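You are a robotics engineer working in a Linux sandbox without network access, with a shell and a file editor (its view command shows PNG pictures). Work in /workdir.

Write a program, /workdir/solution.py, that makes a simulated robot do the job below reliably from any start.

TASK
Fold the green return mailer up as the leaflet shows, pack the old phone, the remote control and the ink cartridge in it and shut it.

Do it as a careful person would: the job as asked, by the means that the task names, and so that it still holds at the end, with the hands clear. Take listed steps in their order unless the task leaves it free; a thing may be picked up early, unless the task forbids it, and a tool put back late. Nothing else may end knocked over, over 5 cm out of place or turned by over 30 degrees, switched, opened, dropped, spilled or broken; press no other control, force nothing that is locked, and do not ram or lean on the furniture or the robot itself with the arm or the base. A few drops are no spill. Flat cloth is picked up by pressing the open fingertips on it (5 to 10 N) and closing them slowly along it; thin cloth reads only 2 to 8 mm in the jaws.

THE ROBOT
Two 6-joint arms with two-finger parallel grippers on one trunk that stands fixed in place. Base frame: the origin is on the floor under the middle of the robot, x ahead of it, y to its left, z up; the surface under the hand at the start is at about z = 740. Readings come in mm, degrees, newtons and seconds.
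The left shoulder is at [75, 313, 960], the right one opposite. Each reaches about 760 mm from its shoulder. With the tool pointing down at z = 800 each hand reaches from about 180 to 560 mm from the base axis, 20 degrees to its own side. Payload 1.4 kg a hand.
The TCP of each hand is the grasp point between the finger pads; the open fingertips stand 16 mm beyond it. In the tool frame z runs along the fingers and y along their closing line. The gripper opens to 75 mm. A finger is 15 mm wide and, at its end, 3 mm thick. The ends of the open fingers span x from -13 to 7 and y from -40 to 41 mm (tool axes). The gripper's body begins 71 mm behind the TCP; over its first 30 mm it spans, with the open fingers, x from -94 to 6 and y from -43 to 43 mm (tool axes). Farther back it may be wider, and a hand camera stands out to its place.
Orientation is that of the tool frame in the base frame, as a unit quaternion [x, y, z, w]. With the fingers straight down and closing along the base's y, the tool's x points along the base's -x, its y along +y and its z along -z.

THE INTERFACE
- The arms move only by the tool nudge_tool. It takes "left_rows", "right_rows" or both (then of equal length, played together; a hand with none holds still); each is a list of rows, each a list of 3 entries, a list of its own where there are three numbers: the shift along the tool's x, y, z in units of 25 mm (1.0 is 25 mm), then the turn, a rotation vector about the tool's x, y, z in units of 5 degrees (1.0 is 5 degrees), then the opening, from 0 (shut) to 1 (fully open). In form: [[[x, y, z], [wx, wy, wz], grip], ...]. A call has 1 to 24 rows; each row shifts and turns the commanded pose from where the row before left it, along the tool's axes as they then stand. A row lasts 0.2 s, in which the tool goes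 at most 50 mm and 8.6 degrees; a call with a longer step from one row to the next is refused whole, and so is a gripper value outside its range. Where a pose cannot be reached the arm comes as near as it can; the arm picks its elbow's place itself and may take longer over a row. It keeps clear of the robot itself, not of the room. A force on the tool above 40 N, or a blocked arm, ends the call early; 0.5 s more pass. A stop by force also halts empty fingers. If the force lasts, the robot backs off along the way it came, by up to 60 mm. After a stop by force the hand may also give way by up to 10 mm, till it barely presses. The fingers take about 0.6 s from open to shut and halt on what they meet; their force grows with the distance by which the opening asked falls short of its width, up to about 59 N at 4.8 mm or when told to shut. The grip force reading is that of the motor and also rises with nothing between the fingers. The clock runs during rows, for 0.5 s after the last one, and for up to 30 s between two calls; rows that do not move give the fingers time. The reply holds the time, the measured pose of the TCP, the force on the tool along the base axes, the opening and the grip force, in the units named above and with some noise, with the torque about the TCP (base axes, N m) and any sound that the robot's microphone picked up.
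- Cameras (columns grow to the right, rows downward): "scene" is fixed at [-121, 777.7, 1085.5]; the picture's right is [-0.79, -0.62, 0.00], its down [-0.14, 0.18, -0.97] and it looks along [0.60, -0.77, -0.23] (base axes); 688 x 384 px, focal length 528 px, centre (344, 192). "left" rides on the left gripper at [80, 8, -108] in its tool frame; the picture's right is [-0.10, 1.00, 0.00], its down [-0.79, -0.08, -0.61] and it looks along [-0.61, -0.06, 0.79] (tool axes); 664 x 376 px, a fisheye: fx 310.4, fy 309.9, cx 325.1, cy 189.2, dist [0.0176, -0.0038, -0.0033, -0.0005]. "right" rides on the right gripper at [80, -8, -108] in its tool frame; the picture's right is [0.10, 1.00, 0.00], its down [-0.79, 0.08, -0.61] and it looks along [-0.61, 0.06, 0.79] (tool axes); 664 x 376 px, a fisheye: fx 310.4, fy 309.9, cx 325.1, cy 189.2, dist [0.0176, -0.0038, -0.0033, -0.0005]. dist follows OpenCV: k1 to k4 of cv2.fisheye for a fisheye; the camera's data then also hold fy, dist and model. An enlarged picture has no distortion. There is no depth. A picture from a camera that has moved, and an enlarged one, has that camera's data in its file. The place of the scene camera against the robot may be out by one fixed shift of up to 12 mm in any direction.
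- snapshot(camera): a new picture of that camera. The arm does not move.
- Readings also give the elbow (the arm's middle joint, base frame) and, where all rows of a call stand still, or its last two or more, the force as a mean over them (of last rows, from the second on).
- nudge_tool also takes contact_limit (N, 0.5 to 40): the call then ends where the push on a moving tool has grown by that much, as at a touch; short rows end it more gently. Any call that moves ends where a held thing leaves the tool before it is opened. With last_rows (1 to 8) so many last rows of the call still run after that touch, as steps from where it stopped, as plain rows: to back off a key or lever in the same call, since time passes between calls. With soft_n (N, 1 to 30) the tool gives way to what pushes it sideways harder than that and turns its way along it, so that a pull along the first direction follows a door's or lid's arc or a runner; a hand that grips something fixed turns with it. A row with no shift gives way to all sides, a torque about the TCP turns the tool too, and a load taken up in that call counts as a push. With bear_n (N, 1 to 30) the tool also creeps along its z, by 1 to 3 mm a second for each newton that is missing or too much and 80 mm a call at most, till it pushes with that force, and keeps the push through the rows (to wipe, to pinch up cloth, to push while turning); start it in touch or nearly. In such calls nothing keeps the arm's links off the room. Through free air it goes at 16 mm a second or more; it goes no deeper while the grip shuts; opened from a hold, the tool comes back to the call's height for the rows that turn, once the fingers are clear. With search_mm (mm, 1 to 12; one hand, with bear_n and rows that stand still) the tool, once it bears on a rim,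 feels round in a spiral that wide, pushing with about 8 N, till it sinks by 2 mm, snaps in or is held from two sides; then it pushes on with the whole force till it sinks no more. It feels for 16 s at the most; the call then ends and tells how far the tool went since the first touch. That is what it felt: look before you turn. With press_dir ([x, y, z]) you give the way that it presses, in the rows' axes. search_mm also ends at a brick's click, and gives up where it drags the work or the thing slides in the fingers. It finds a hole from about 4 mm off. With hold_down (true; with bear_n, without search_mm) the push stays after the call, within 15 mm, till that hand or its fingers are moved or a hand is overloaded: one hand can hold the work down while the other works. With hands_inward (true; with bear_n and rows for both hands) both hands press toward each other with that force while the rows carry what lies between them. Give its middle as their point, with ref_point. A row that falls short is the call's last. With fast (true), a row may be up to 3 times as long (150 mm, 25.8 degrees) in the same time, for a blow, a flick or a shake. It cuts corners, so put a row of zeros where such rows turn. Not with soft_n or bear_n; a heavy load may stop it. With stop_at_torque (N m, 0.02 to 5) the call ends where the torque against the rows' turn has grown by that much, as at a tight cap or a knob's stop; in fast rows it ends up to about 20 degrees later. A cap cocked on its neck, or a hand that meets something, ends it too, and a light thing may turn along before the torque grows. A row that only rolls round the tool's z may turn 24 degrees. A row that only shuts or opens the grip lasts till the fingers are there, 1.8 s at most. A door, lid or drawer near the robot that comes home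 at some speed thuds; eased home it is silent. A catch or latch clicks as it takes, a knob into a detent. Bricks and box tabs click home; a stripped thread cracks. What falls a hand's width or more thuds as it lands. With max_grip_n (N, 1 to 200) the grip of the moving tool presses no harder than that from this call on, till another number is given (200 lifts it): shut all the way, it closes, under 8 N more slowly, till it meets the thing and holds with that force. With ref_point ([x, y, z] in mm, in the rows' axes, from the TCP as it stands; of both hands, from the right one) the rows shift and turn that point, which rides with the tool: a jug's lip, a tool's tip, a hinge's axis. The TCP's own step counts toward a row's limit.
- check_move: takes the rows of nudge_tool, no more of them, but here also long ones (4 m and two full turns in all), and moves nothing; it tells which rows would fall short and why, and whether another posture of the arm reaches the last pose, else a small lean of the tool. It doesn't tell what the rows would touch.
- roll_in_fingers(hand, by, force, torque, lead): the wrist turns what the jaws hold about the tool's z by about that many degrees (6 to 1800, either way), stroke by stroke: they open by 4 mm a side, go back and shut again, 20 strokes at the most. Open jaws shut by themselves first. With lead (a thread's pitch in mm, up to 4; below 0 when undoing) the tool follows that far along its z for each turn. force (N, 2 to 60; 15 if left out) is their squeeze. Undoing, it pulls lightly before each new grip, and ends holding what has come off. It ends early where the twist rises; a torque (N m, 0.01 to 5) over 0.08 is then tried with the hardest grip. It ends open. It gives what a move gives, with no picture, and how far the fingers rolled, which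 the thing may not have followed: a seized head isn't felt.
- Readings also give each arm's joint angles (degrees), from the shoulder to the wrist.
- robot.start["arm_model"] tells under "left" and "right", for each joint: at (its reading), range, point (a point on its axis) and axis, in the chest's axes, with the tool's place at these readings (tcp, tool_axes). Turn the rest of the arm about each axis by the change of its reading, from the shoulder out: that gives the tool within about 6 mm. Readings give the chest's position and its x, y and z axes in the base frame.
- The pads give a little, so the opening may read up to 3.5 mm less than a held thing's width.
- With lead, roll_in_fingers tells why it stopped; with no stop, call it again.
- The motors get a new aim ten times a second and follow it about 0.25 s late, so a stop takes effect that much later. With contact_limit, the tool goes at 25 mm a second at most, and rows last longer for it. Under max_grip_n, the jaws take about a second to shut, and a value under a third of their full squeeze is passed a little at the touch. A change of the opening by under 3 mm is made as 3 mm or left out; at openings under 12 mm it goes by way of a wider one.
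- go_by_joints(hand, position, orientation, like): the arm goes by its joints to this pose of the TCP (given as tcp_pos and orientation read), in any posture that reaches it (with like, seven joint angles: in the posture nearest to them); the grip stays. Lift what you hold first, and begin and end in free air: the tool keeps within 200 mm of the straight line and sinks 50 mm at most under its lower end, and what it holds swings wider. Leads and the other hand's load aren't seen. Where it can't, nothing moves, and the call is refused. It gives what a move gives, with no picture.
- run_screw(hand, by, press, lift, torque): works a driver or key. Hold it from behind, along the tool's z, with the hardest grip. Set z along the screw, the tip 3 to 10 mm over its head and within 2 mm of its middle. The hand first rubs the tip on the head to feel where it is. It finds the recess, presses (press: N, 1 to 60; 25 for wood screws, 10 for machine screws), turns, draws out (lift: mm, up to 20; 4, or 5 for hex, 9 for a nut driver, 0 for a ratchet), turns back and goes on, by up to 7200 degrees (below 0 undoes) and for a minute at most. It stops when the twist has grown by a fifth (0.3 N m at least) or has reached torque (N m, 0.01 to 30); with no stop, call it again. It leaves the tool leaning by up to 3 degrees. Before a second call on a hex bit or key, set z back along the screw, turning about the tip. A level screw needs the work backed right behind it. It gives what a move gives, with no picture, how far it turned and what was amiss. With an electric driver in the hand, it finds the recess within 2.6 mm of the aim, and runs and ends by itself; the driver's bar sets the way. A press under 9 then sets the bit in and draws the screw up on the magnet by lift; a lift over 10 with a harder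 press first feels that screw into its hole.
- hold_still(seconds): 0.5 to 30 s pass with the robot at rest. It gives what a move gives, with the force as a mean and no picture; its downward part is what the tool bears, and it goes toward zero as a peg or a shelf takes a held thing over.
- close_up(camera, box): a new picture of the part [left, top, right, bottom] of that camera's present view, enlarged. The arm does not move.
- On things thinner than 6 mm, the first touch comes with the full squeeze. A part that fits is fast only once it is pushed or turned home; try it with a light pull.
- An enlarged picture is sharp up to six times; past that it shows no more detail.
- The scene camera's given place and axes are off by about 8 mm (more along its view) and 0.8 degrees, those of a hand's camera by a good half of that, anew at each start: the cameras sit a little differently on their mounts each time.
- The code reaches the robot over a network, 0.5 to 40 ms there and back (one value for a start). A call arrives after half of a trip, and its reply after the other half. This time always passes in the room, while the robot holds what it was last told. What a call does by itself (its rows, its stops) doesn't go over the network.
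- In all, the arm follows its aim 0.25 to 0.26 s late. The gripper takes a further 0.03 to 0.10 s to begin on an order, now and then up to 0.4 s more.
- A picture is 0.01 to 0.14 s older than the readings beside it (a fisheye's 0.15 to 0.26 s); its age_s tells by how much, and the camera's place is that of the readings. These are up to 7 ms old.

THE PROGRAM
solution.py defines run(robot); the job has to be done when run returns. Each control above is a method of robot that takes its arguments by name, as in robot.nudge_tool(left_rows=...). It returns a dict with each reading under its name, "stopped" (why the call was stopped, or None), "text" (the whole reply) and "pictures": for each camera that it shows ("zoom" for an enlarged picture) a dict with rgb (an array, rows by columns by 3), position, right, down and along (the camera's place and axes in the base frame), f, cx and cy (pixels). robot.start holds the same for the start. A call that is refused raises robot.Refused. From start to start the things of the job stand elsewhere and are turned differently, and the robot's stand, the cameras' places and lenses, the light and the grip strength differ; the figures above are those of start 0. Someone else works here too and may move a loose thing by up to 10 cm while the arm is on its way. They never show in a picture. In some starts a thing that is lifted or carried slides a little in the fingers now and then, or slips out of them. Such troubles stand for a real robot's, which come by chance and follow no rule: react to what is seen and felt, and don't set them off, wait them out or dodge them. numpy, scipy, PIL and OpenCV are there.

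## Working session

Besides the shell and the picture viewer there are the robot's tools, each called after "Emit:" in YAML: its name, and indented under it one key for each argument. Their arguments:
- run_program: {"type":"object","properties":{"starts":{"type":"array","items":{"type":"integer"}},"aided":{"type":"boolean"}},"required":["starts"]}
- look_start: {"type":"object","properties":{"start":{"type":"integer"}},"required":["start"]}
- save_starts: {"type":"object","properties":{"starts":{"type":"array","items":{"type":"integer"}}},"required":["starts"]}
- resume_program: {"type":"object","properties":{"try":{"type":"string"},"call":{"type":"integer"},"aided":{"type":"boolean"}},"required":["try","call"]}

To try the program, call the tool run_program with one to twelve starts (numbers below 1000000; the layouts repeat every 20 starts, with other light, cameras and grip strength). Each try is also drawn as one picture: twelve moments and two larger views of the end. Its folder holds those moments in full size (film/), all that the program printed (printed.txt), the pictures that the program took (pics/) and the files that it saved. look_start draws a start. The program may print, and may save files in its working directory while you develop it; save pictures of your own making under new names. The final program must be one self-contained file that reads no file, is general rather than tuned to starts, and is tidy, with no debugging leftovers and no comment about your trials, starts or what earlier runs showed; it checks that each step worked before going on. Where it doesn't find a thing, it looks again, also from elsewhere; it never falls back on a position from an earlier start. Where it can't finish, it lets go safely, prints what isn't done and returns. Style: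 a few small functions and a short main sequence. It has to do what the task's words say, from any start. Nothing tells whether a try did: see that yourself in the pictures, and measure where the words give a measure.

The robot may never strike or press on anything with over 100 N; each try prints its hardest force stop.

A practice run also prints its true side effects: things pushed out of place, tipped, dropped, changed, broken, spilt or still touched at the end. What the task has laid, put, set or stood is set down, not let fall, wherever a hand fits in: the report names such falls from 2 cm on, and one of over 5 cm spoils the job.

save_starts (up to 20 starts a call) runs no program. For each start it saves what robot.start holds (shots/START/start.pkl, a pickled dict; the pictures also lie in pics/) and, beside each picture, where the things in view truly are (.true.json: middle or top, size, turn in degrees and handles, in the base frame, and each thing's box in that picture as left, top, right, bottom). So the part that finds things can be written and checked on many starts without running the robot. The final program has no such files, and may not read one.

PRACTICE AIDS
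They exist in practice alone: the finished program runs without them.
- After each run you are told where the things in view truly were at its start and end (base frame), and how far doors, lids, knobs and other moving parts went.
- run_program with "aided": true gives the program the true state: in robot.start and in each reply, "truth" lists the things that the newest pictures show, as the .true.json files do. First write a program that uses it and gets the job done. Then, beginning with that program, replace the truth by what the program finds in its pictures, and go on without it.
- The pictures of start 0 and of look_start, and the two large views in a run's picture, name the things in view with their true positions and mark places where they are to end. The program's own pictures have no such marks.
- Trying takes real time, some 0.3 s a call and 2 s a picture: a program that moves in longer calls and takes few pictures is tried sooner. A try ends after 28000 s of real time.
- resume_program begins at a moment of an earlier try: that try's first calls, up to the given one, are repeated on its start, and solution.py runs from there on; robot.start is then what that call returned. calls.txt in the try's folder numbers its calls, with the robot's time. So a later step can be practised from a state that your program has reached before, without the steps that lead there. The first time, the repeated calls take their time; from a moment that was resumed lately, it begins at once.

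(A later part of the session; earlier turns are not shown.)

```bash
cd /workdir && cat eye.py fold.py
```

```text
from arm import *
# ------------------------------------------------------------------ cameras

def project(picture, points):
    """Pixels of points that are given in the camera's frame."""
    centre = (picture["cx"] - 0.5, picture["cy"] - 0.5)
    if picture.get("model") != "fisheye":
        return points[..., :2] / np.maximum(points[..., 2:], 1e-3) * picture["f"] + centre
    r = np.maximum(np.hypot(points[..., 0], points[..., 1]), 1e-9)
    t = np.minimum(np.arctan2(r, points[..., 2]), 1.6)
    scale = t * np.polyval([*picture["dist"][::-1], 1], t * t) / r
    return points[..., :2] * scale[..., None] * (picture["f"], picture["fy"]) + centre


def rays(picture, pixels):
    """Unit rays of a hand camera's pixels, in the camera's frame."""
    m = (np.asarray(pixels, float) + 0.5 - (picture["cx"], picture["cy"])) / (picture["f"], picture["fy"])
    r = t = np.maximum(np.linalg.norm(m, axis=-1), 1e-9)
    for _ in range(6):
        t = r / np.polyval([*picture["dist"][::-1], 1], t * t)
    return np.concatenate([m * (np.sin(t) / r)[..., None], np.cos(t)[..., None]], -1)


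def sample(image, pixels):
    pixels = pixels.astype(np.float32)
    return cv2.remap(image, pixels[..., 0], pixels[..., 1], cv2.INTER_LINEAR)


def colours(picture):
    """How green and how wooden each pixel is, from 0 to 1, and its brightness."""
    if "colours" not in picture:
        r, g, b = cv2.split(cv2.GaussianBlur(picture["rgb"].astype(np.float32), (0, 0), 0.7))
        green, warm = (g - r) / (g + r + 8), (r - b) / (r + b + 8)
        picture["colours"] = np.dstack([np.clip((green - 0.06) / 0.08, 0, 1),
                                        np.clip((warm - 0.08) / 0.06, 0, 1) * (green < 0.03),
                                        (r + g + b) / 3]).astype(np.float32)
    return picture["colours"]


# --------------------------------------------------------------- flat blank

CARD = 2.8
HALF_OUTLINE = [
    (-119, 0), (-120.5, 5.5), (-124.5, 9.5), (-129.7, 11), (-129.7, 95.3), (-127.4, 97), (-125.4, 122.8),
    (-111.4, 147), (-64, 147), (-60.1, 143), (-60.1, 97), (-57.5, 104), (-57.5, 172), (-53.2, 172.5),
    (-50.6, 249.3), (50.6, 249.3), (53.2, 172.5), (57.5, 172), (57.5, 104), (60.1, 97), (60.1, 143), (64, 147),
    (111.4, 147), (125.4, 122.8), (127.4, 97), (130.3, 94), (130.6, 88), (132.5, 88), (137.5, 105),
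    (143.7, 116), (152.7, 127.4), (165.7, 139.8), (179, 150.7), (209.5, 150.7), (233.2, 87.6), (239.5, 87.4),
    (240.3, 82.4), (285.5, 82.4), (293, 80.8), (299.8, 76.4), (304.2, 69.8), (305.7, 62.4), (305.7, 0)]


def mirrored(half):
    return np.array(half + [(u, -v) for u, v in half[::-1] if v], float)


OUTLINE = mirrored(HALF_OUTLINE)


def along_edges(polygon, step):
    """Points along a polygon's sides, with their outward normals."""
    sense = np.sign(cv2.contourArea(polygon.astype(np.float32), True))
    points, normals = [], []
    for a, b in zip(polygon, np.roll(polygon, -1, 0)):
        length = np.linalg.norm(b - a)
        if length >= 6:
            n, d = max(1, int((length - 3) / step)), (b - a) / length
            points += [(*(a + d * (1.5 + (i + 0.5) / n * (length - 3))), 0) for i in range(n)]
            normals += [(sense * d[1], -sense * d[0], 0)] * n
    return np.array(points), np.array(normals)


def fit_blank(picture, pose, spans=(30, 18, 10, 5, 3)):
    """Refine the flat blank's pose in the camera's frame on its outline: pose, covariance, edge count."""
    points, normals = along_edges(OUTLINE, 4)
    points = points + CARD * Z
    image, first = colours(picture), pose
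    for span in spans:
        p = project(picture, apply(pose, points))
        along = project(picture, apply(pose, points + np.cross(Z, normals))) - p
        out = project(picture, apply(pose, points + normals)) - p
        n = along[:, ::-1] * (1, -1) / (np.linalg.norm(along, axis=1, keepdims=True) + 1e-9)
        n *= np.sign((n * out).sum(1, keepdims=True))
        s = np.arange(-span - 6, span + 6.1, 0.5)
        strip, s = sample(image, p[:, None] + s[:, None] * n[:, None]), s[12:-12]

        def mean(channel, a, b):
            return np.mean([strip[:, 12 + d:12 + d + len(s), channel] for d in range(a, b + 1)], 0)

        drop = np.clip(mean(0, -3, -1) - mean(0, 1, 3), 0, 1)
        score = drop * (mean(0, -8, -2) * mean(1, 6, 12) > 0.4) * (1 - 0.5 * np.abs(s) / span)
        near = drop * (np.abs(s - s[score.argmax(1), None]) <= 1.5)
        seen = score.max(1) > 0.2
        if seen.sum() < 20:
            return pose, None, 0
        found = (p + n * ((near * s).sum(1) / (near.sum(1) + 1e-9))[:, None])[seen]

        def misses(x):
            moved = twist(x) @ pose
            return np.r_[((project(picture, apply(moved, points[seen])) - found) * n[seen]).sum(1),
                         gap(first, moved) / (60, 60, 60, 10, 10, 10)]

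        x, left, spread = minimise(misses, np.zeros(6), max(0.5, span / 6), 2)
        pose = twist(x) @ pose
    return pose, spread, int((np.abs(left[:-6]) < 0.8).sum())


def finger_tips(pictures, arm):
    """Pixels of the two open fingertips: the tops of what stays dark in all pictures."""
    light = np.max([colours(p)[..., 2] / np.percentile(colours(p)[..., 2], 80) for p in pictures], 0)
    tips = []
    for x, y in project(pictures[0], apply(inv(arm.given_mount), FINGER_TIPS)):
        left, top = int(x) - 30, int(y) - 30
        patch = cv2.resize(light[top:top + 70, left:left + 60], None, fx=4, fy=4, interpolation=cv2.INTER_CUBIC)
        dark = patch < (np.percentile(patch, 5) + np.percentile(patch, 70)) / 2
        _, labels, stats, _ = cv2.connectedComponentsWithStats(dark.astype(np.uint8))
        rows, columns = np.nonzero(labels == 1 + stats[1:, cv2.CC_STAT_AREA].argmax())
        end = rows < rows.min() + 12
        tips.append((left + (columns[end].mean() + 0.5) / 4 - 0.5, top + rows.min() / 4 - 0.5))
    return np.array(tips)


FINGER_TIPS = np.array([(6, -39.4, TIP), (6, 39.4, TIP)])
ERROR_SIZE = np.array([0.7, 0.7, 0.7, 2, 2, 2, 3, 3, 2, 0.5, 0.5, 0.5, 3, 3, 3, 0.5, 0.5, 0.5])


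def calibrate(rig, views, tips, box):
    """Fit both arms' errors and the blank's pose to views of the flat blank."""
    floor = np.diag([0.6, 0.6, 0.6, 0.15, 0.15, 0.15]) ** 2
    weights = [np.linalg.cholesky(np.linalg.inv(view["spread"] + floor)).T for view in views]

    def misses(x):
        for i, name in enumerate(HANDS):
            rig[name].set_errors(x[3 + 18 * i:21 + 18 * i].copy())
        out = [x[3:] / np.tile(ERROR_SIZE, 2)]
        for view, weight in zip(views, weights):
            off = inv(rig.camera(view)) @ planar(*x[:3]) @ inv(view["blank"])
            out.append(weight @ gap(np.eye(4), off))
        for name, (picture, pixels) in tips.items():
            out.append((project(picture, apply(inv(rig[name].mount), FINGER_TIPS)) - pixels).ravel() / 0.4)
        return np.concatenate(out)

    x = np.r_[box[0, 3], box[1, 3], heading(box), rig["left"].errors, rig["right"].errors]
    x, left, _ = minimise(misses, minimise(misses, x, 30, 1)[0], 3, 2)
    return planar(*x[:3]), left

from eye import *
# ------------------------------------------------------------- hand poses

def tool(p, lean=0, toward=0, yaw=0, at=(0, 0, TIP)):
    """The hand with its point `at` on p, turned by yaw and leaning toward the heading `toward`."""
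    R = rot(rot(Z, toward) @ Y, lean) @ rot(Z, yaw) @ DOWN
    return frame(R, np.array(p, float) - R @ np.array(at, float))


def standing(p, lean=0, toward=0, yaw=0):
    """The shut hand with the lowest corner of its fingertips at the height of p."""
    pose = tool(p, lean, toward, yaw)
    lowest = apply(pose, [(x, y, TIP) for x in (-5, 6) for y in (-2.5, 2.5)])[:, 2].min()
    return frame(p=(p[2] - lowest) * Z) @ pose


def raised(pose, height):
    return frame(p=height * Z) @ pose


def press(rig, force, **poses):
    """Set shut fingertips on the card from above and keep them bearing on it."""
    rig.move(speed=35, grips={name: 0 for name in poses}, **{name: raised(p, 40) for name, p in poses.items()})
    rig.move(speed=12, **{name: raised(p, 6) for name, p in poses.items()})
    rig.settle(*poses, within=1.5, tries=2)
    rig.move(speed=4, **{name: raised(p, -0.5) for name, p in poses.items()})
    for share in (min(3, force), force):
        rig.move(pushes={name: -share * Z for name in poses}, **{name: [rig[name].goal] * 3 for name in poses})


def lift(rig, height, *names):
    """Stop bearing down and rise."""
    for name in names:
        rig[name].push = np.zeros(3)
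    rig.move(speed=15, **{name: raised(rig[name].goal, height) for name in names})


class Flap:
    """A flap of the blank and the hand that works it from its free edge; H lies in the crease, x outward."""

    def __init__(self, rig, name, H, length, yaw, lean=10, tilt=0, bear=15):
        self.bear = bear
        self.rig, self.name, self.arm = rig, name, rig[name]
        self.H, self.length, self.yaw, self.lean, self.tilt = H, length, yaw, lean, tilt

    def tip(self, x, z, lean, y):
        """The hand with the fingertip that lies y toward the crease from its middle at (x, z)."""
        corner = (6, np.sign(self.yaw) * y, TIP)
        return self.H @ tool((x, 0, z), lean, 0, self.yaw, corner) @ hinge(corner, Y, -self.tilt)

    def pad(self, radius, angle, up=0, width=75):
        """The open hand with its outer pad, `up` above the tip, on a point of the flap."""
        x, _, z = rot(Y, -angle) @ X * radius - up * rot(Y, self.lean) @ Z
        return self.tip(x, z, self.lean, -width / 2)

    def go(self, speed, way, push=(0, 0, 0), angle=0):
        self.rig.move(speed=speed, pushes={self.name: self.H[:3, :3] @ rot(Y, -angle) @ push}, **{self.name: way})

    def prise(self, top):
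        """Lift the flat flap: one fingertip bears on the card by the crease while the other pad takes the edge."""
        rig, arm, name = self.rig, self.arm, self.name
        opening = min(75, self.length + 4)
        foot = self.length + 7 - opening

        def bear(angles, force, share):
            arm.pusher = np.array([6, np.sign(self.yaw) * share * arm.width / 2, TIP])
            self.go(8, [self.tip(foot, CARD - 0.5, 2.8 - a, arm.width / 2) for a in angles], -force * Z)

        def seen(tag):
            p = apply(inv(self.H) @ arm.pose, [(6, -np.sign(self.yaw) * k * arm.width / 2, TIP) for k in (1, -1)])
            self.out += " %s[%.0f,%.1f %.0f,%.1f]" % (tag, *p[:, [0, 2]].ravel())

        self.out = ""
        rig.hold(3, **{name: opening / 75})
        above = self.tip(foot, CARD, 2.8, opening / 2)
        self.go(35, raised(above, 70))
        self.go(12, raised(above, 6))
        rig.settle(name)
        bear([0, 0, 0], 4, 0)
        bear([0, 0, 0], self.bear, 0)
        seen("down")
        rig.squeeze(name, 6, (self.length - foot - 12) / 75)
        bear([0, 0, 0], self.bear, 0.6)
        seen("shut")
        bear([2, 4, 6], self.bear, 1)
        seen("6")
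        bear(np.linspace(10, top, 6), self.bear, 1)
        held = arm.width > self.length - foot - 10
        rig.note("prised" + self.out, name)
        self.go(4, raised(arm.goal, 3))
        rig.hold(3, **{name: 1})
        arm.pusher = TIP * Z
        self.go(20, raised(self.pad(self.length + 6, 0), 40))
        return held

    def carry(self, start, top=70):
        """Put the outer pad behind the edge of the flap, which stands at `start` degrees, and carry it up."""
        height = self.length * np.sin(np.radians(start))
        self.go(12, raised(self.pad(self.length + 6, 0), 1))
        self.rig.note("behind", self.name)
        self.go(4, self.pad(self.length, start, height - 1), (-4, 0, 0))
        self.go(8, [self.pad(self.length, a, height - 1) for a in np.linspace(start + 10, top, 5)], (-1.5, 0, 3), top)
        self.rig.note("carried", self.name)

    def angle(self):
        """How far the outer fingertip has pushed the flap over, when that is beyond upright."""
        x, _, z = apply(inv(self.H) @ self.arm.pose, (6, -np.sign(self.yaw) * self.arm.width / 2, TIP))
        return np.degrees(np.arctan2(z - CARD / 2, x) + CARD / 2 / np.hypot(x, z)) % 360

    def overfold(self, top, seconds, force):
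        """Push the flap far past upright and keep it there, so that it springs back to upright."""
        aim, radius = top - 6, self.length - 12
        self.go(8, [self.pad(radius, angle) for angle in np.linspace(90, aim, 4)], force * Z, aim)
        for _ in range(5):
            self.rig.hold(1)
            short = top - self.angle()
            self.rig.note("over %.0f" % short)
            if short < 2:
                break
            aim += min(short, 10)
            self.go(8, self.pad(radius, aim), force * Z, aim)
        self.rig.robot.hold_still(seconds=seconds)
        lift(self.rig, self.length + 10, self.name)


def park(rig, *names):
    rig.move(speed=40, **{name: [raised(rig[name].goal, max(0, 880 - rig[name].goal[2, 3])),
                                 tool((320, SIDE[name] * 290, 900))] for name in names})
    for name in names:
        rig.anchor(name)


def other(name):
    return HANDS[name == "left"]


def front_wall(rig, name):
    s, B = SIDE[name], rig.box
    flap = Flap(rig, name, B @ planar(-56.5, s * 45, 180, 0), 73.2, s * 90, lean=4)
    flap.prise(34)
    press(rig, 22, **{other(name): B @ standing((30, -s * 45, CARD), 35, -s * 90, 0)})
    flap.carry(12)
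    flap.overfold(140, 25, 3.5)
    lift(rig, 60, other(name))
    rig.note("front wall")
    park(rig, *HANDS)


def back_ear(rig, name):
    s, B = SIDE[name], rig.box
    flap = Flap(rig, name, B @ planar(82, s * 95, s * 90, 0), 52, -s * 90, tilt=15)
    flap.prise(34)
    press(rig, 20, **{other(name): B @ standing((5, -s * 50, CARD), 25, -s * 90, 0)})
    flap.carry(12)
    flap.overfold(152, 3, 1.5)
    lift(rig, 60, other(name))
    rig.note("back ear")
    park(rig, *HANDS)


def curl(rig, name):
    s, B = SIDE[name], rig.box
    flap = Flap(rig, name, B @ planar(0, s * 174.7, s * 90, 0), 74.7, -s * 90)
    flap.prise(38)
    press(rig, 20, **{other(name): B @ standing((0, 0, CARD), 20, -s * 90, 0)})
    flap.carry(10, 65)
    flap.go(16, [flap.pad(flap.length, 45, 13), flap.pad(flap.length + 12, 25, 13)])
    rig.note("back", name)
    flap.carry(22, 70)

    def on_inner_wall(outer, inner):
        x, _, z = rot(Y, -outer) @ X * 76.5 + rot(Y, -outer - inner) @ X * 50
        return flap.tip(x - 76.5, z, 15, -37.5)

    way = [on_inner_wall(*angles) for angles in ((5, 75), (15, 80), (30, 85), (45, 95))]
    for pose in way:
        flap.go(8, pose, (-2, 0, 0))
    flap.go(16, [way[2], frame(p=B[:3, 1] * s * 30) @ way[2]])
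    lift(rig, 60, *HANDS)
    rig.note("curled")
    park(rig, *HANDS)


def front_ear(rig, name):
    s, B = SIDE[name], rig.box

    def at(angle):
        return B @ hinge((-59, s * 95, 0), Z, -s * angle) @ tool((-59, s * 127, 42), yaw=s * 90)

    start = B @ tool((-59, s * 127, 42), yaw=s * 70)
    press(rig, 15, **{other(name): B @ standing((0, -s * 135, CARD), 20, -s * 90, 0)})
    rig.move(speed=35, grips={name: 0.55}, **{name: raised(start, 50)})
    rig.move(speed=12, **{name: start})
    rig.move(speed=4, grips={name: 0.1}, **{name: at(20)})
    rig.squeeze(name, 200)
    rig.note("pinched", name)
    rig.move(speed=12, **{name: [at(angle) for angle in np.linspace(20, 150, 14)]})
    rig.note("over", name)
    rig.robot.hold_still(seconds=12)
    rig.move(speed=12, **{name: [at(angle) for angle in np.linspace(150, 88, 7)]})
    rig.hold(2, **{name: 0.3})
    lift(rig, 60, *HANDS)
    rig.note("front ear")
    park(rig, *HANDS)


def raise_back_wall(rig, name, start, end, slide=0):
    """Take the back wall, which stands at `start` degrees, by the ear on the hand's side and turn it up."""
    s, B, arm = SIDE[name], rig.box, rig[name]

    def turned(angle):
        return B @ hinge((56.5, 0, CARD / 2), Y, -angle)

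    grasp = tool((88 + start / 5, s * 95.5, 22), end - 47, 0, 0)
    rig.move(speed=35, grips={name: 0.4}, **{name: turned(start) @ grasp @ frame(p=-60 * Z)})
    rig.move(speed=12, **{name: turned(start) @ grasp})
    rig.squeeze(name, 200)
    rig.note("pinched", name)
    arm.pusher = apply(inv(grasp), (56.5, s * 95, 0))
    if start:
        rig.move(speed=6, **{hand: frame(p=slide * X) @ rig[hand].goal for hand in HANDS})
        rig.note("slid", *HANDS)
        B = frame(p=slide * X) @ B
        let_go(rig, other(name))
    rig.move(speed=8, pushes={name: -3 * Z}, **{name: turned(start + 3) @ grasp})
    rig.move(speed=8, pushes={name: -5 * Z}, **{name: [turned(a) @ grasp for a in np.linspace(start + 8, end, 6)]})
    rig.note("raised", name)


def let_go(rig, name, back=85):
    """Open a pinch a little and draw the fingers back along their length."""
    rig.move(pushes={name: 0 * Z}, **{name: [rig[name].goal] * 3})
    rig.hold(2, **{name: 0.3})
    rig[name].pusher = TIP * Z
    rig.move(speed=20, **{name: rig[name].goal @ frame(p=-back * Z)})
    park(rig, name)


def roll(rig, name):
    s, B = SIDE[name], rig.box
    flap = Flap(rig, name, B @ planar(-5, s * 98.2, s * 90, 0), 73.2, -s * 90, tilt=25)

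    rig.hold(3, **{name: 62 / 75})
    outer, inner = rig.angle[name[0] + "o"], rig.angle[name[0] + "t"] + rig.angle[name[0] + "i"]

    def on_inner_wall(outer, inner, lean, off=0):
        x, _, z = rot(Y, -outer) @ X * 76.5 + rot(Y, -outer - inner) @ X * 42
        return flap.tip(x + off, z, lean, 31)

    first = on_inner_wall(outer, inner, 48, 40)
    flap.go(30, [raised(first, 70), first])
    for angles in ((outer, inner, 48), (outer + 8, 58, 48), (58, 66, 46), (72, 70, 42), (85, 74, 37)):
        flap.go(8, on_inner_wall(*angles), (-1.5, 0, 0))
    flap.go(8, flap.tip(-50, 80, 30, 31), (-1.5, 0, 0))
    for z, lean, width in ((48, 12, 55), (42, 0, 48), (30, 0, 38), (18, 0, 28)):
        rig.move(speed=5, grips={name: width / 75}, pushes={name: flap.H[:3, :3] @ (-1, 0, -2)},
                 **{name: flap.tip(1.4, z, lean, -width / 2)})
    rig.move(speed=5, **{name: flap.tip(1.4, 20, 0, -7)})
    rig.hold(4, **{name: 12 / 75})
    rig.note("centred", name)


def latch(rig, name):
    s, B = SIDE[name], rig.box
    flap = Flap(rig, name, B @ planar(10, s * 98.2, s * 90, 0), 73.2, -s * 90, tilt=35)
    rig.move(speed=5, **{name: flap.tip(1.4, 16, 0, -5)})
    rig.squeeze(name, 4)
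    rig.note("tilted", name)
    rig[name].pusher = np.array([6, 0, -66])
    rig.heard = []
    for force in (8, 16, 20, 24, 27):
        rig.move(speed=3, pushes={name: B[:3, :3] @ (0.1, 0, -1) * force}, **{name: [flap.tip(1.4, 8, 0, -5)] * 3})
        rig.hold(1)
        clicks = str(rig.heard).count("click")
        rig.note("palm %d %s" % (force, rig[name].force), name)
        if clicks:
            break
    rig.move(speed=3, pushes={name: 0 * Z}, **{name: [flap.tip(1.4, 16, 0, -5)] * 3})
    rig[name].pusher = TIP * Z
    rig.hold(3, **{name: 0.35})
    rig.note("opened", name)
```

```bash
cd /workdir && cat things.py lid.py dev.py exp.py b.sh build.py last.sh
```

```text
from fold import *
# ------------------------------------------------------------------ packing

THICK = 16.0


def tow(rig, name, spot, goal):
    """Draw a thing over the table by a fingertip on its top."""
    arm = rig[name]
    out = np.degrees(np.arctan2(*(spot[:2, 3] - arm.points[0, :2])[::-1]))
    for lean in range(10, 51, 5):
        start = standing(spot[:3, 3] + THICK * Z, lean, out + 180, out)
        if arm.solve(raised(start, 40), arm.aim)[1] < 0.5:
            break
    press(rig, 4, **{name: start})
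    rig.note("on it %d" % lean, name)
    rig.move(speed=10, pushes={name: -4 * Z + 2 * unit(goal - spot[:3, 3])},
             **{name: standing(goal + (THICK - 0.5) * Z)})
    rig.note("towed", name)
    lift(rig, 60, name)


def pick(rig, name, spot, width):
    arm = rig[name]
    out = np.degrees(np.arctan2(*(spot[:2, 3] - arm.points[0, :2])[::-1]))
    yaw = out + (heading(spot) - out + 90) % 180 - 90
    grasp = tool(spot[:3, 3] + 3 * Z, yaw=yaw)
    rig.move(speed=35, grips={name: 1}, **{name: raised(grasp, 40)})
    rig.settle(name, within=2, tries=2)
    rig.move(speed=8, **{name: grasp})
    rig.squeeze(name, 30)
    rig.move(speed=10, **{name: raised(grasp, 25)})
    rig.note("picked", name)
    return abs(arm.width - width) < 6


def lay_in(rig, name, width, level, v):
    s, B, arm = SIDE[name], rig.box, rig[name]
    lean = 17 - 2 * level

    def at(u, v, z):
        return B @ tool((u, v, z), lean, 180, -s * 90)

    z = CARD + THICK * level + 3 + width / 2 * np.sin(np.radians(lean))
    rig.move(speed=25, **{name: [at(-15, s * 235, 40), at(-10, s * 190, 105), at(8, v, 105)]})
    rig.settle(name, within=2, tries=2)
    rig.move(speed=8, **{name: at(16, v, z + 10)})
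    rig.settle(name, within=1.5, tries=2)
    rig.move(speed=3, **{name: at(16, v, z - 1)})
    rig.note("down", name)
    rig.hold(3, **{name: (width + 9) / 75})
    rig.move(speed=12, **{name: [at(16, v, z + 20), at(4, v, 110)]})
    rig.move(speed=30, **{name: at(-10, s * 200, 130)})
    park(rig, name)
from things import *
# ---------------------------------------------------------------------- lid

LID_HINGE = np.array([57.4, 0, 74.5])
LID = 109.4


def forward(angle):
    """The direction that has turned from upright toward the front by that angle."""
    return rot(Y, -angle) @ Z


def pinch(rig, name, grasp):
    rig.move(speed=35, grips={name: 0.5}, **{name: grasp @ frame(p=-60 * Z)})
    rig.settle(name, within=2, tries=2)
    rig.move(speed=12, **{name: grasp})
    rig.squeeze(name, 200)
    rig.note("pinched", name)


def bend(rig, name, grasp, point, axis, angles, width, push, seconds):
    """Pinch a flap and turn it with the wrist, then open the fingers and push it on with one of them."""
    B, arm, (wrist, top, rest) = rig.box, rig[name], angles
    out = unit(apply(grasp, TIP * Z) - point)
    finger = -np.sign(np.cross(axis, out) @ grasp[:3, 1]) * Y

    def at(angle, width=CARD):
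        turned = hinge(point, axis, min(angle, wrist)) @ grasp
        tip = apply(hinge(point, axis, angle) @ grasp, TIP * Z)
        return B @ frame(p=tip - apply(turned, TIP * Z + finger * (width - CARD) / 2)) @ turned

    def reached():
        rig.hold(1)
        p = apply(inv(B) @ arm.pose, TIP * Z + finger * (arm.width - CARD) / 2) - point
        return np.degrees(np.arctan2(p @ np.cross(axis, out), p @ out)) % 360

    pinch(rig, name, at(0))
    arm.pusher = apply(inv(grasp), point)
    rig.move(speed=12, pushes={name: B[:3, :3] @ push * (0.3 if push[2] else 0)}, **{name: [at(a) for a in np.linspace(5, wrist, 12)]})
    rig.note("turned", name)
    arm.pusher = TIP * Z + finger * width / 2
    rig.move(speed=5, grips={name: width / 75}, **{name: at(wrist + 5, width)})
    now, share = reached(), 1
    for _ in range(10):
        rig.move(speed=4, pushes={name: B[:3, :3] @ push * share}, **{name: at(min(now + 18, top + 2), width)})
        before, now = now, reached()
        rig.note("push %.2f at %.0f" % (share, now), name)
        if now > top - 2:
            break
        share = min(1.75, share + 0.25 * (now < before + 8))
    rig.robot.hold_still(seconds=seconds)
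    rig.move(speed=10, pushes={name: 0 * Z}, **{name: [at(a, width) for a in np.linspace(top - 15, rest, 4)]})
    rig.note("back", name)
    arm.pusher = TIP * Z
    rig.move(speed=15, **{name: arm.goal @ frame(p=-55 * Z)})
    park(rig, name)


def crease_wing(rig, name):
    """Crease a wing square, while the other hand holds the lid by the tuck."""
    s, holder = SIDE[name], other(name)
    pinch(rig, holder, rig.box @ tool(LID_HINGE + (0, -s * 68, LID + 25), 70, -s * 90, s * 90))
    bend(rig, name, tool((57.4, s * 135, 136), 58, s * 90, -s * 90), np.array([57.4, s * 87, 136]), s * Z,
         (124, 156, 88), 17, np.array([1, -s * 0.5, 0]), 14)
    let_go(rig, holder, 50)
    rig.note("free")


def crease_tuck(rig, name):
    s, apex = SIDE[name], LID_HINGE + (0, SIDE[name] * 20, LID)
    press(rig, 10, **{other(name): rig.box @ standing((-25, -s * 93, 77), 35, -s * 90, 0)})
    rig.note("pin", other(name))
    bend(rig, name, tool(apex + 52 * Z, 45, s * 90, -s * 90), apex, -Y, (68, 111, 55), 32, np.array([2, 0, -5]), 5)
    lift(rig, 40, other(name))
    park(rig, other(name))
    rig.note("free")


def shut(rig, name, lid, tuck):
    """Astride the tuck's crease: bend the tuck in past the front wall, then press the lid down."""
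    s, B, reach = SIDE[name], rig.box, 50

    def astride(lid, tuck, width, lean, finger):
        apex = LID_HINGE + (0, s * 10, 0) + LID * forward(lid)
        if finger < 0:
            p = apex + reach * forward(lid + tuck) - 1.4 * forward(lid + tuck + 90)
        else:
            p = apex - reach * forward(lid) - 1.4 * forward(lid + 90)
        corner = (6, finger * s * width / 2, TIP)
        return B @ tool(p, lean, 180, -s * 90, corner) @ hinge(corner, Y, -np.interp(lid, (60, 90), (58, 25)))

    def go(lid, tuck, width, lean, finger, down):
        rig[name].pusher = np.array([6, (finger > 0) * s * width / 2, TIP])
        rig.move(speed=6, grips={name: width / 75}, pushes={name: -down * Z},
                 **{name: astride(lid, tuck, width, lean, finger)})
        rig.note("shut %d %d" % (lid, tuck), name)

    first = astride(lid, tuck, 75, -32, -1)
    rig.move(speed=35, grips={name: 1}, **{name: [frame(p=B[:3, 1] * s * 110) @ raised(first, 20), raised(first, 20)]})
    rig.move(speed=15, **{name: raised(first, 5)})
    rig.settle(name, within=2, tries=2)
    go(lid, tuck + 3, 75, -32, -1, 2)
    for lid, tuck, down in ((lid + 6, 90, 3), (lid + 12, 100, 3), (25, 106, 3.5), (38, 114, 3.5), (50, 118, 3.5), (60, 118, 3.5),
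                            (68, 114, 3.5)):
        go(lid, tuck, min(75, 2 * reach * np.cos(np.radians(tuck / 2)) + 2.4), np.clip(lid + tuck / 2 - 90, -32, 24), -1, down)
    B = frame(p=gap(rig[name].goal, rig[name].pose)[:3] * (1, 1, 0)) @ B
    for lid, width, lean, down in ((76, 75, 3, 7), (91, 75, -3, 11)):
        go(lid, 90, width, lean, 1, down)
    rig.robot.hold_still(seconds=20)
    rig[name].pusher = TIP * Z
    lift(rig, 120, name)
    rig.note("shut")
    park(rig, name)
from lid import *
import pickle, glob, os, time
np.set_printoptions(precision=1, suppress=True, linewidth=220)
LOG=[]
def log(*a):
    with open('log.txt','a') as f: print(*a,file=f)
SHORT={'front wall':'F','back wall':'B','lid':'Lid','tuck flap':'Tuck','left front ear':'lfe','right front ear':'rfe','left back ear':'lbe','right back ear':'rbe',
'left outer wall':'lo','left wall top':'lt','left inner wall':'li','right outer wall':'ro','right wall top':'rt','right inner wall':'ri','left lid wing':'lw','right lid wing':'rw'}
def state(reply):
    if 'truth' not in reply: return ''
    t={x['name']:x for x in reply['truth']};b=t.get('green return mailer')
    s='box %s y%d t%d;'%([int(x) for x in b['centre']],b['yaw']+90,b['tilt']) if b else ''
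    return s+';'.join('%s=%d'%(v,t['green return mailer '+k]['now']) for k,v in SHORT.items() if 'green return mailer '+k in t)
def say(rig,tag,*hands,at=(0,0,TIP)):
    s=''
    for h in hands:
        a=rig[h];p=apply(inv(rig.box)@a.pose,at);d=p-apply(inv(rig.box)@a.goal,at)
        s+=' %s%s off%s w%.1f'%(h[0].upper(),p,d,a.width)
    snd=[l for l in rig.reply['text'].split('\n') if 'sound' in l or 'hear' in l]
    st=state(rig.reply);old=getattr(say,'old',set());say.old=old_new=set(st.split(';'))
    log('%.0f'%rig.reply['time_s'],tag,s,'|',' '.join(x for x in st.split(';') if x not in old and not x.endswith('=0')),*snd)
def mark(rig,name):
    rig.hold()
    d={k:v for k,v in rig.__dict__.items() if k not in('robot','arms')}
    pickle.dump((d,{h:rig[h].__dict__ for h in HANDS}),open('ck_%s_%.1f.pkl'%(name,rig.reply['time_s']),'wb'))
    log('MARK',name,rig.reply['time_s'])
def restore(robot,path=None):
    best=None
    for f in sorted(glob.glob('/workdir/runs/*/ck_*.pkl'),reverse=True):
        if abs(float(f.split('_')[-1][:-4])-robot.start['time_s'])<0.15 and os.path.getsize(f)>0:
            d,arms=pickle.load(open(f,'rb'))
            e=sum(np.abs(np.array(d['reply'][h+'_tcp_pos'])-robot.start[h+'_tcp_pos']).sum() for h in HANDS)
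            if best is None or e<best[0]-0.3: best=(e,f,d,arms)
    e,f,d,arms=best;log('restored',f,e)
    rig=Rig.__new__(Rig);rig.__dict__.update(d);rig.robot=robot;rig.arms={}
    for h in HANDS:
        rig.arms[h]=Arm.__new__(Arm);rig[h].push=np.zeros(3);rig[h].pusher=np.array([0,0,TIP]);rig[h].__dict__.update(arms[h])
    return rig
def scene(rig,p=(0,0,40),size=160):
    c=rig.robot.start['pictures']['scene'] if 'scene' in rig.robot.start['pictures'] else rig.scene
    P=apply(inv(camera_pose(c)),apply(rig.box,p));x,y=project(c,P);w=size/P[2]*c['f']
    rig.robot.close_up(camera='scene',box=[int(max(0,x-w*1.4)),int(max(0,y-w)),int(min(688,x+w*1.4)),int(min(384,y+w))])
def prepare(robot):
    rig=Rig(robot);rig.scene={k:v for k,v in robot.start['pictures']['scene'].items() if k!='rgb'}
    b=[t for t in robot.start['truth'] if t['name']=='green return mailer'][0]
    box=planar(*b['centre'][:2],b['yaw']+90)
    rig.move(left=tool((280,250,920)),right=tool((280,-250,920)),speed=40)
    views=[];tips={}
    for h in HANDS:
        s=SIDE[h];mine=[]
        for p,tilt,toward,yaw in (((290,130,900),0,0,0),((250,120,810),25,90,-20),((400,100,820),20,0,-80),((330,20,830),25,150,-30),((380,150,800),15,-90,30),((260,50,850),10,180,-100),((420,190,860),30,60,-60)):
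            rig.move(**{h:tool((p[0],s*p[1],p[2]),tilt,s*toward,s*yaw)},speed=40);rig.hold(1)
            v=rig.look(h);v['blank'],v['spread'],n=fit_blank(v,inv(rig.camera(v))@box);mine.append(v)
            if n>60: views.append(v)
        tips[h]=(mine[0],finger_tips(mine,rig[h]))
        rig.move(**{h:tool((280,s*280,880))},speed=40)
    rig.box,res=calibrate(rig,views,tips,box)
    log('box',gap(box,rig.box),'res',np.abs(res[36:]).max(),res[-8:]*.4)
    return rig
def ang(rig,*keys):
    t={x['name']:x for x in rig.reply.get('truth',[])};L={v:k for k,v in SHORT.items()}
    return [t.get('green return mailer '+L[k],{}).get('now',np.nan) for k in keys]
def boxtrue(rig):
    b=[t for t in rig.reply['truth'] if t['name']=='green return mailer']
    return (b[0]['centre'],b[0]['yaw']+90,b[0]['tilt']) if b else None
def run(robot):
    try: trial(robot)
    except (Failed,robot.Refused) as e: open('fail.txt','w').write(str(e));log('FAILED',[l for l in str(e).split('\n') if 'reach' in l or 'stop' in l or 'block' in l] or str(e)[:200],[(f.name,f.line[:50]) for f in __import__('traceback').extract_tb(e.__traceback__)[2:4]])
    except Exception as e:
        import traceback;log(traceback.format_exc()[-600:])

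def note(rig,tag,h=None,keys=(),at=(0,0,TIP)):
    rig.hold(1)
    b=boxtrue(rig)
    log(tag,'' if h is None else apply(inv(rig.box)@rig[h].pose,at),' '.join('%s=%.0f'%(k,a) for k,a in zip(keys,ang(rig,*keys))),b and '%d,%d,%d y%d t%d'%(*b[0],b[1],b[2]))
def sync(rig):
    rig.hold(1);b=boxtrue(rig);rig.angle={**rig.__dict__.get('old',{}),**rig.__dict__.get('angle',{})}
    if b: rig.box=planar(b[0][0]-10.8,b[0][1]-2.3,b[1]-0.6)
    rig.__dict__.setdefault('angle',{}).update({k:a for k,a in zip(SHORT.values(),ang(rig,*SHORT.values())) if a==a})
    return rig.box

def drag(rig,goal):
    grab=lambda B:{h:B@standing((0,SIDE[h]*135,CARD),0,0,-60*SIDE[h]) for h in HANDS}
    B=sync(rig);press(rig,3,**grab(B));rig.move(speed=8,**grab(goal))
    for k in range(3):
        rig.hold(2);d=gap(sync(rig),goal)
        if np.linalg.norm(d[:2])<6: break
        B=frame(p=d[:3])@(goal if k==0 else B);rig.move(speed=8,**grab(B))
    lift(rig,80,*HANDS);rig.move(**{h:tool((320,SIDE[h]*280,880)) for h in HANDS});log(sync(rig)[:2,3],heading(rig.box))
def watcher(rig,h,*keys):
    return lambda tag:note(rig,'%s w%.1f %s'%(tag,rig[h].width,gap(rig[h].goal,rig[h].pose).round()),None,keys)
def park0(rig,*hands): rig.move(speed=40,**{h:[raised(rig[h].goal,max(0,860-rig[h].goal[2,3])),tool((320,SIDE[h]*290,900))] for h in hands})

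def _note(rig,tag,*hands):
    rig.hold(1);s=''
    for h in hands:
        a=rig[h];d=inv(rig.box)[:3,:3]@gap(a.goal,a.pose)[:3]
        s+=' %s%s off%s w%.0f'%(h[0].upper(),apply(inv(rig.box)@a.pose,TIP*Z).round(),d.round(),a.width)
    old=rig.__dict__.setdefault('old',{});ch=[]
    for k,a in zip(SHORT.values(),ang(rig,*SHORT.values())):
        if abs(a-old.get(k,0))>1.5: ch.append('%s=%.0f'%(k,a));old[k]=a
    b=boxtrue(rig)
    if b:
        b='[%d,%d,%d y%d t%d]'%(*b[0],b[1],b[2])
        if b!=old.get('box'): ch.append(b);old['box']=b
    log(tag+s.replace('. ',' ').replace('.]',']'),*ch,*rig.heard);rig.heard=[]
Rig.note=_note
_send=Rig.send
def _logged(rig,rows,**o):
    try: return _send(rig,rows,**o)
    finally:
        t=[l[:60] for l in rig.reply['text'].split('\n') if 'stopped' in l or 'out of reach' in l]
        if t: log('   !',t)
Rig.send=_logged
def thing(rig,key):
    rig.hold(1)
    for t in rig.reply['truth']:
        if key in t['name']:
            log('   ',key,t['centre'],t['yaw']+90,t.get('tilt'),apply(inv(rig.box),np.array(t['centre'])-(10.8,2.3,0)).round())
            return planar(t['centre'][0]-10.8,t['centre'][1]-2.3,t['yaw']+90)
def check(rig,**ways):
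    rows={}
    for h,way in ways.items():
        prev=rig[h].command;rows[h+'_rows']=[]
        for P in way:
            P=P@inv(rig[h].goal)@rig[h].command if False else P
            d=gap(prev,P);b=prev[:3,:3].T;rows[h+'_rows'].append([(b@d[:3]/25).tolist(),(b@d[3:]/5).tolist(),0.0]);prev=P
    try: t=rig.robot.check_move(**rows)['text']
    except rig.robot.Refused as e: t='REF'+str(e)
    return t
def trial(robot):
    rig=restore(robot);sync(rig)
    shut(rig,'right',rig.angle.get('Lid',0),rig.angle['Tuck']);mark(rig,'shut');scene(rig,(0,0,50))
#!/bin/bash
cd /workdir && python3 build.py geo.py arm.py eye.py $(ls card.py 2>/dev/null) fold.py $(ls things.py 2>/dev/null) lid.py dev.py ${1:-exp.py} && python3 -c "import ast;ast.parse(open('solution.py').read())"
import sys,re
out=''
for f in sys.argv[1:]:
    out+=re.sub(r'^from (geo|arm|eye|dev|card|job|things|fold|lid) import \*\n','',open(f).read(),flags=re.M)+'\n'
open('solution.py','w').write(out)
#!/bin/bash
# show the log of the newest try (or of $1), with the call numbers of its marks
d=${1:-$(ls -d /workdir/runs/* | tail -1)}; echo $d; cat $d/log.txt
for f in $d/ck_*.pkl; do [ -e $f ] || continue; t=${f##*_}; t=${t%.pkl}; echo -n "$(basename $f):$(grep " $t s nudge" $d/calls.txt | tail -1 | cut -d' ' -f1) "; done; echo
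ls $d/pics | grep -v json | sed 's/.png//' | tail -${2:-14} | tr '\n' ' '
```

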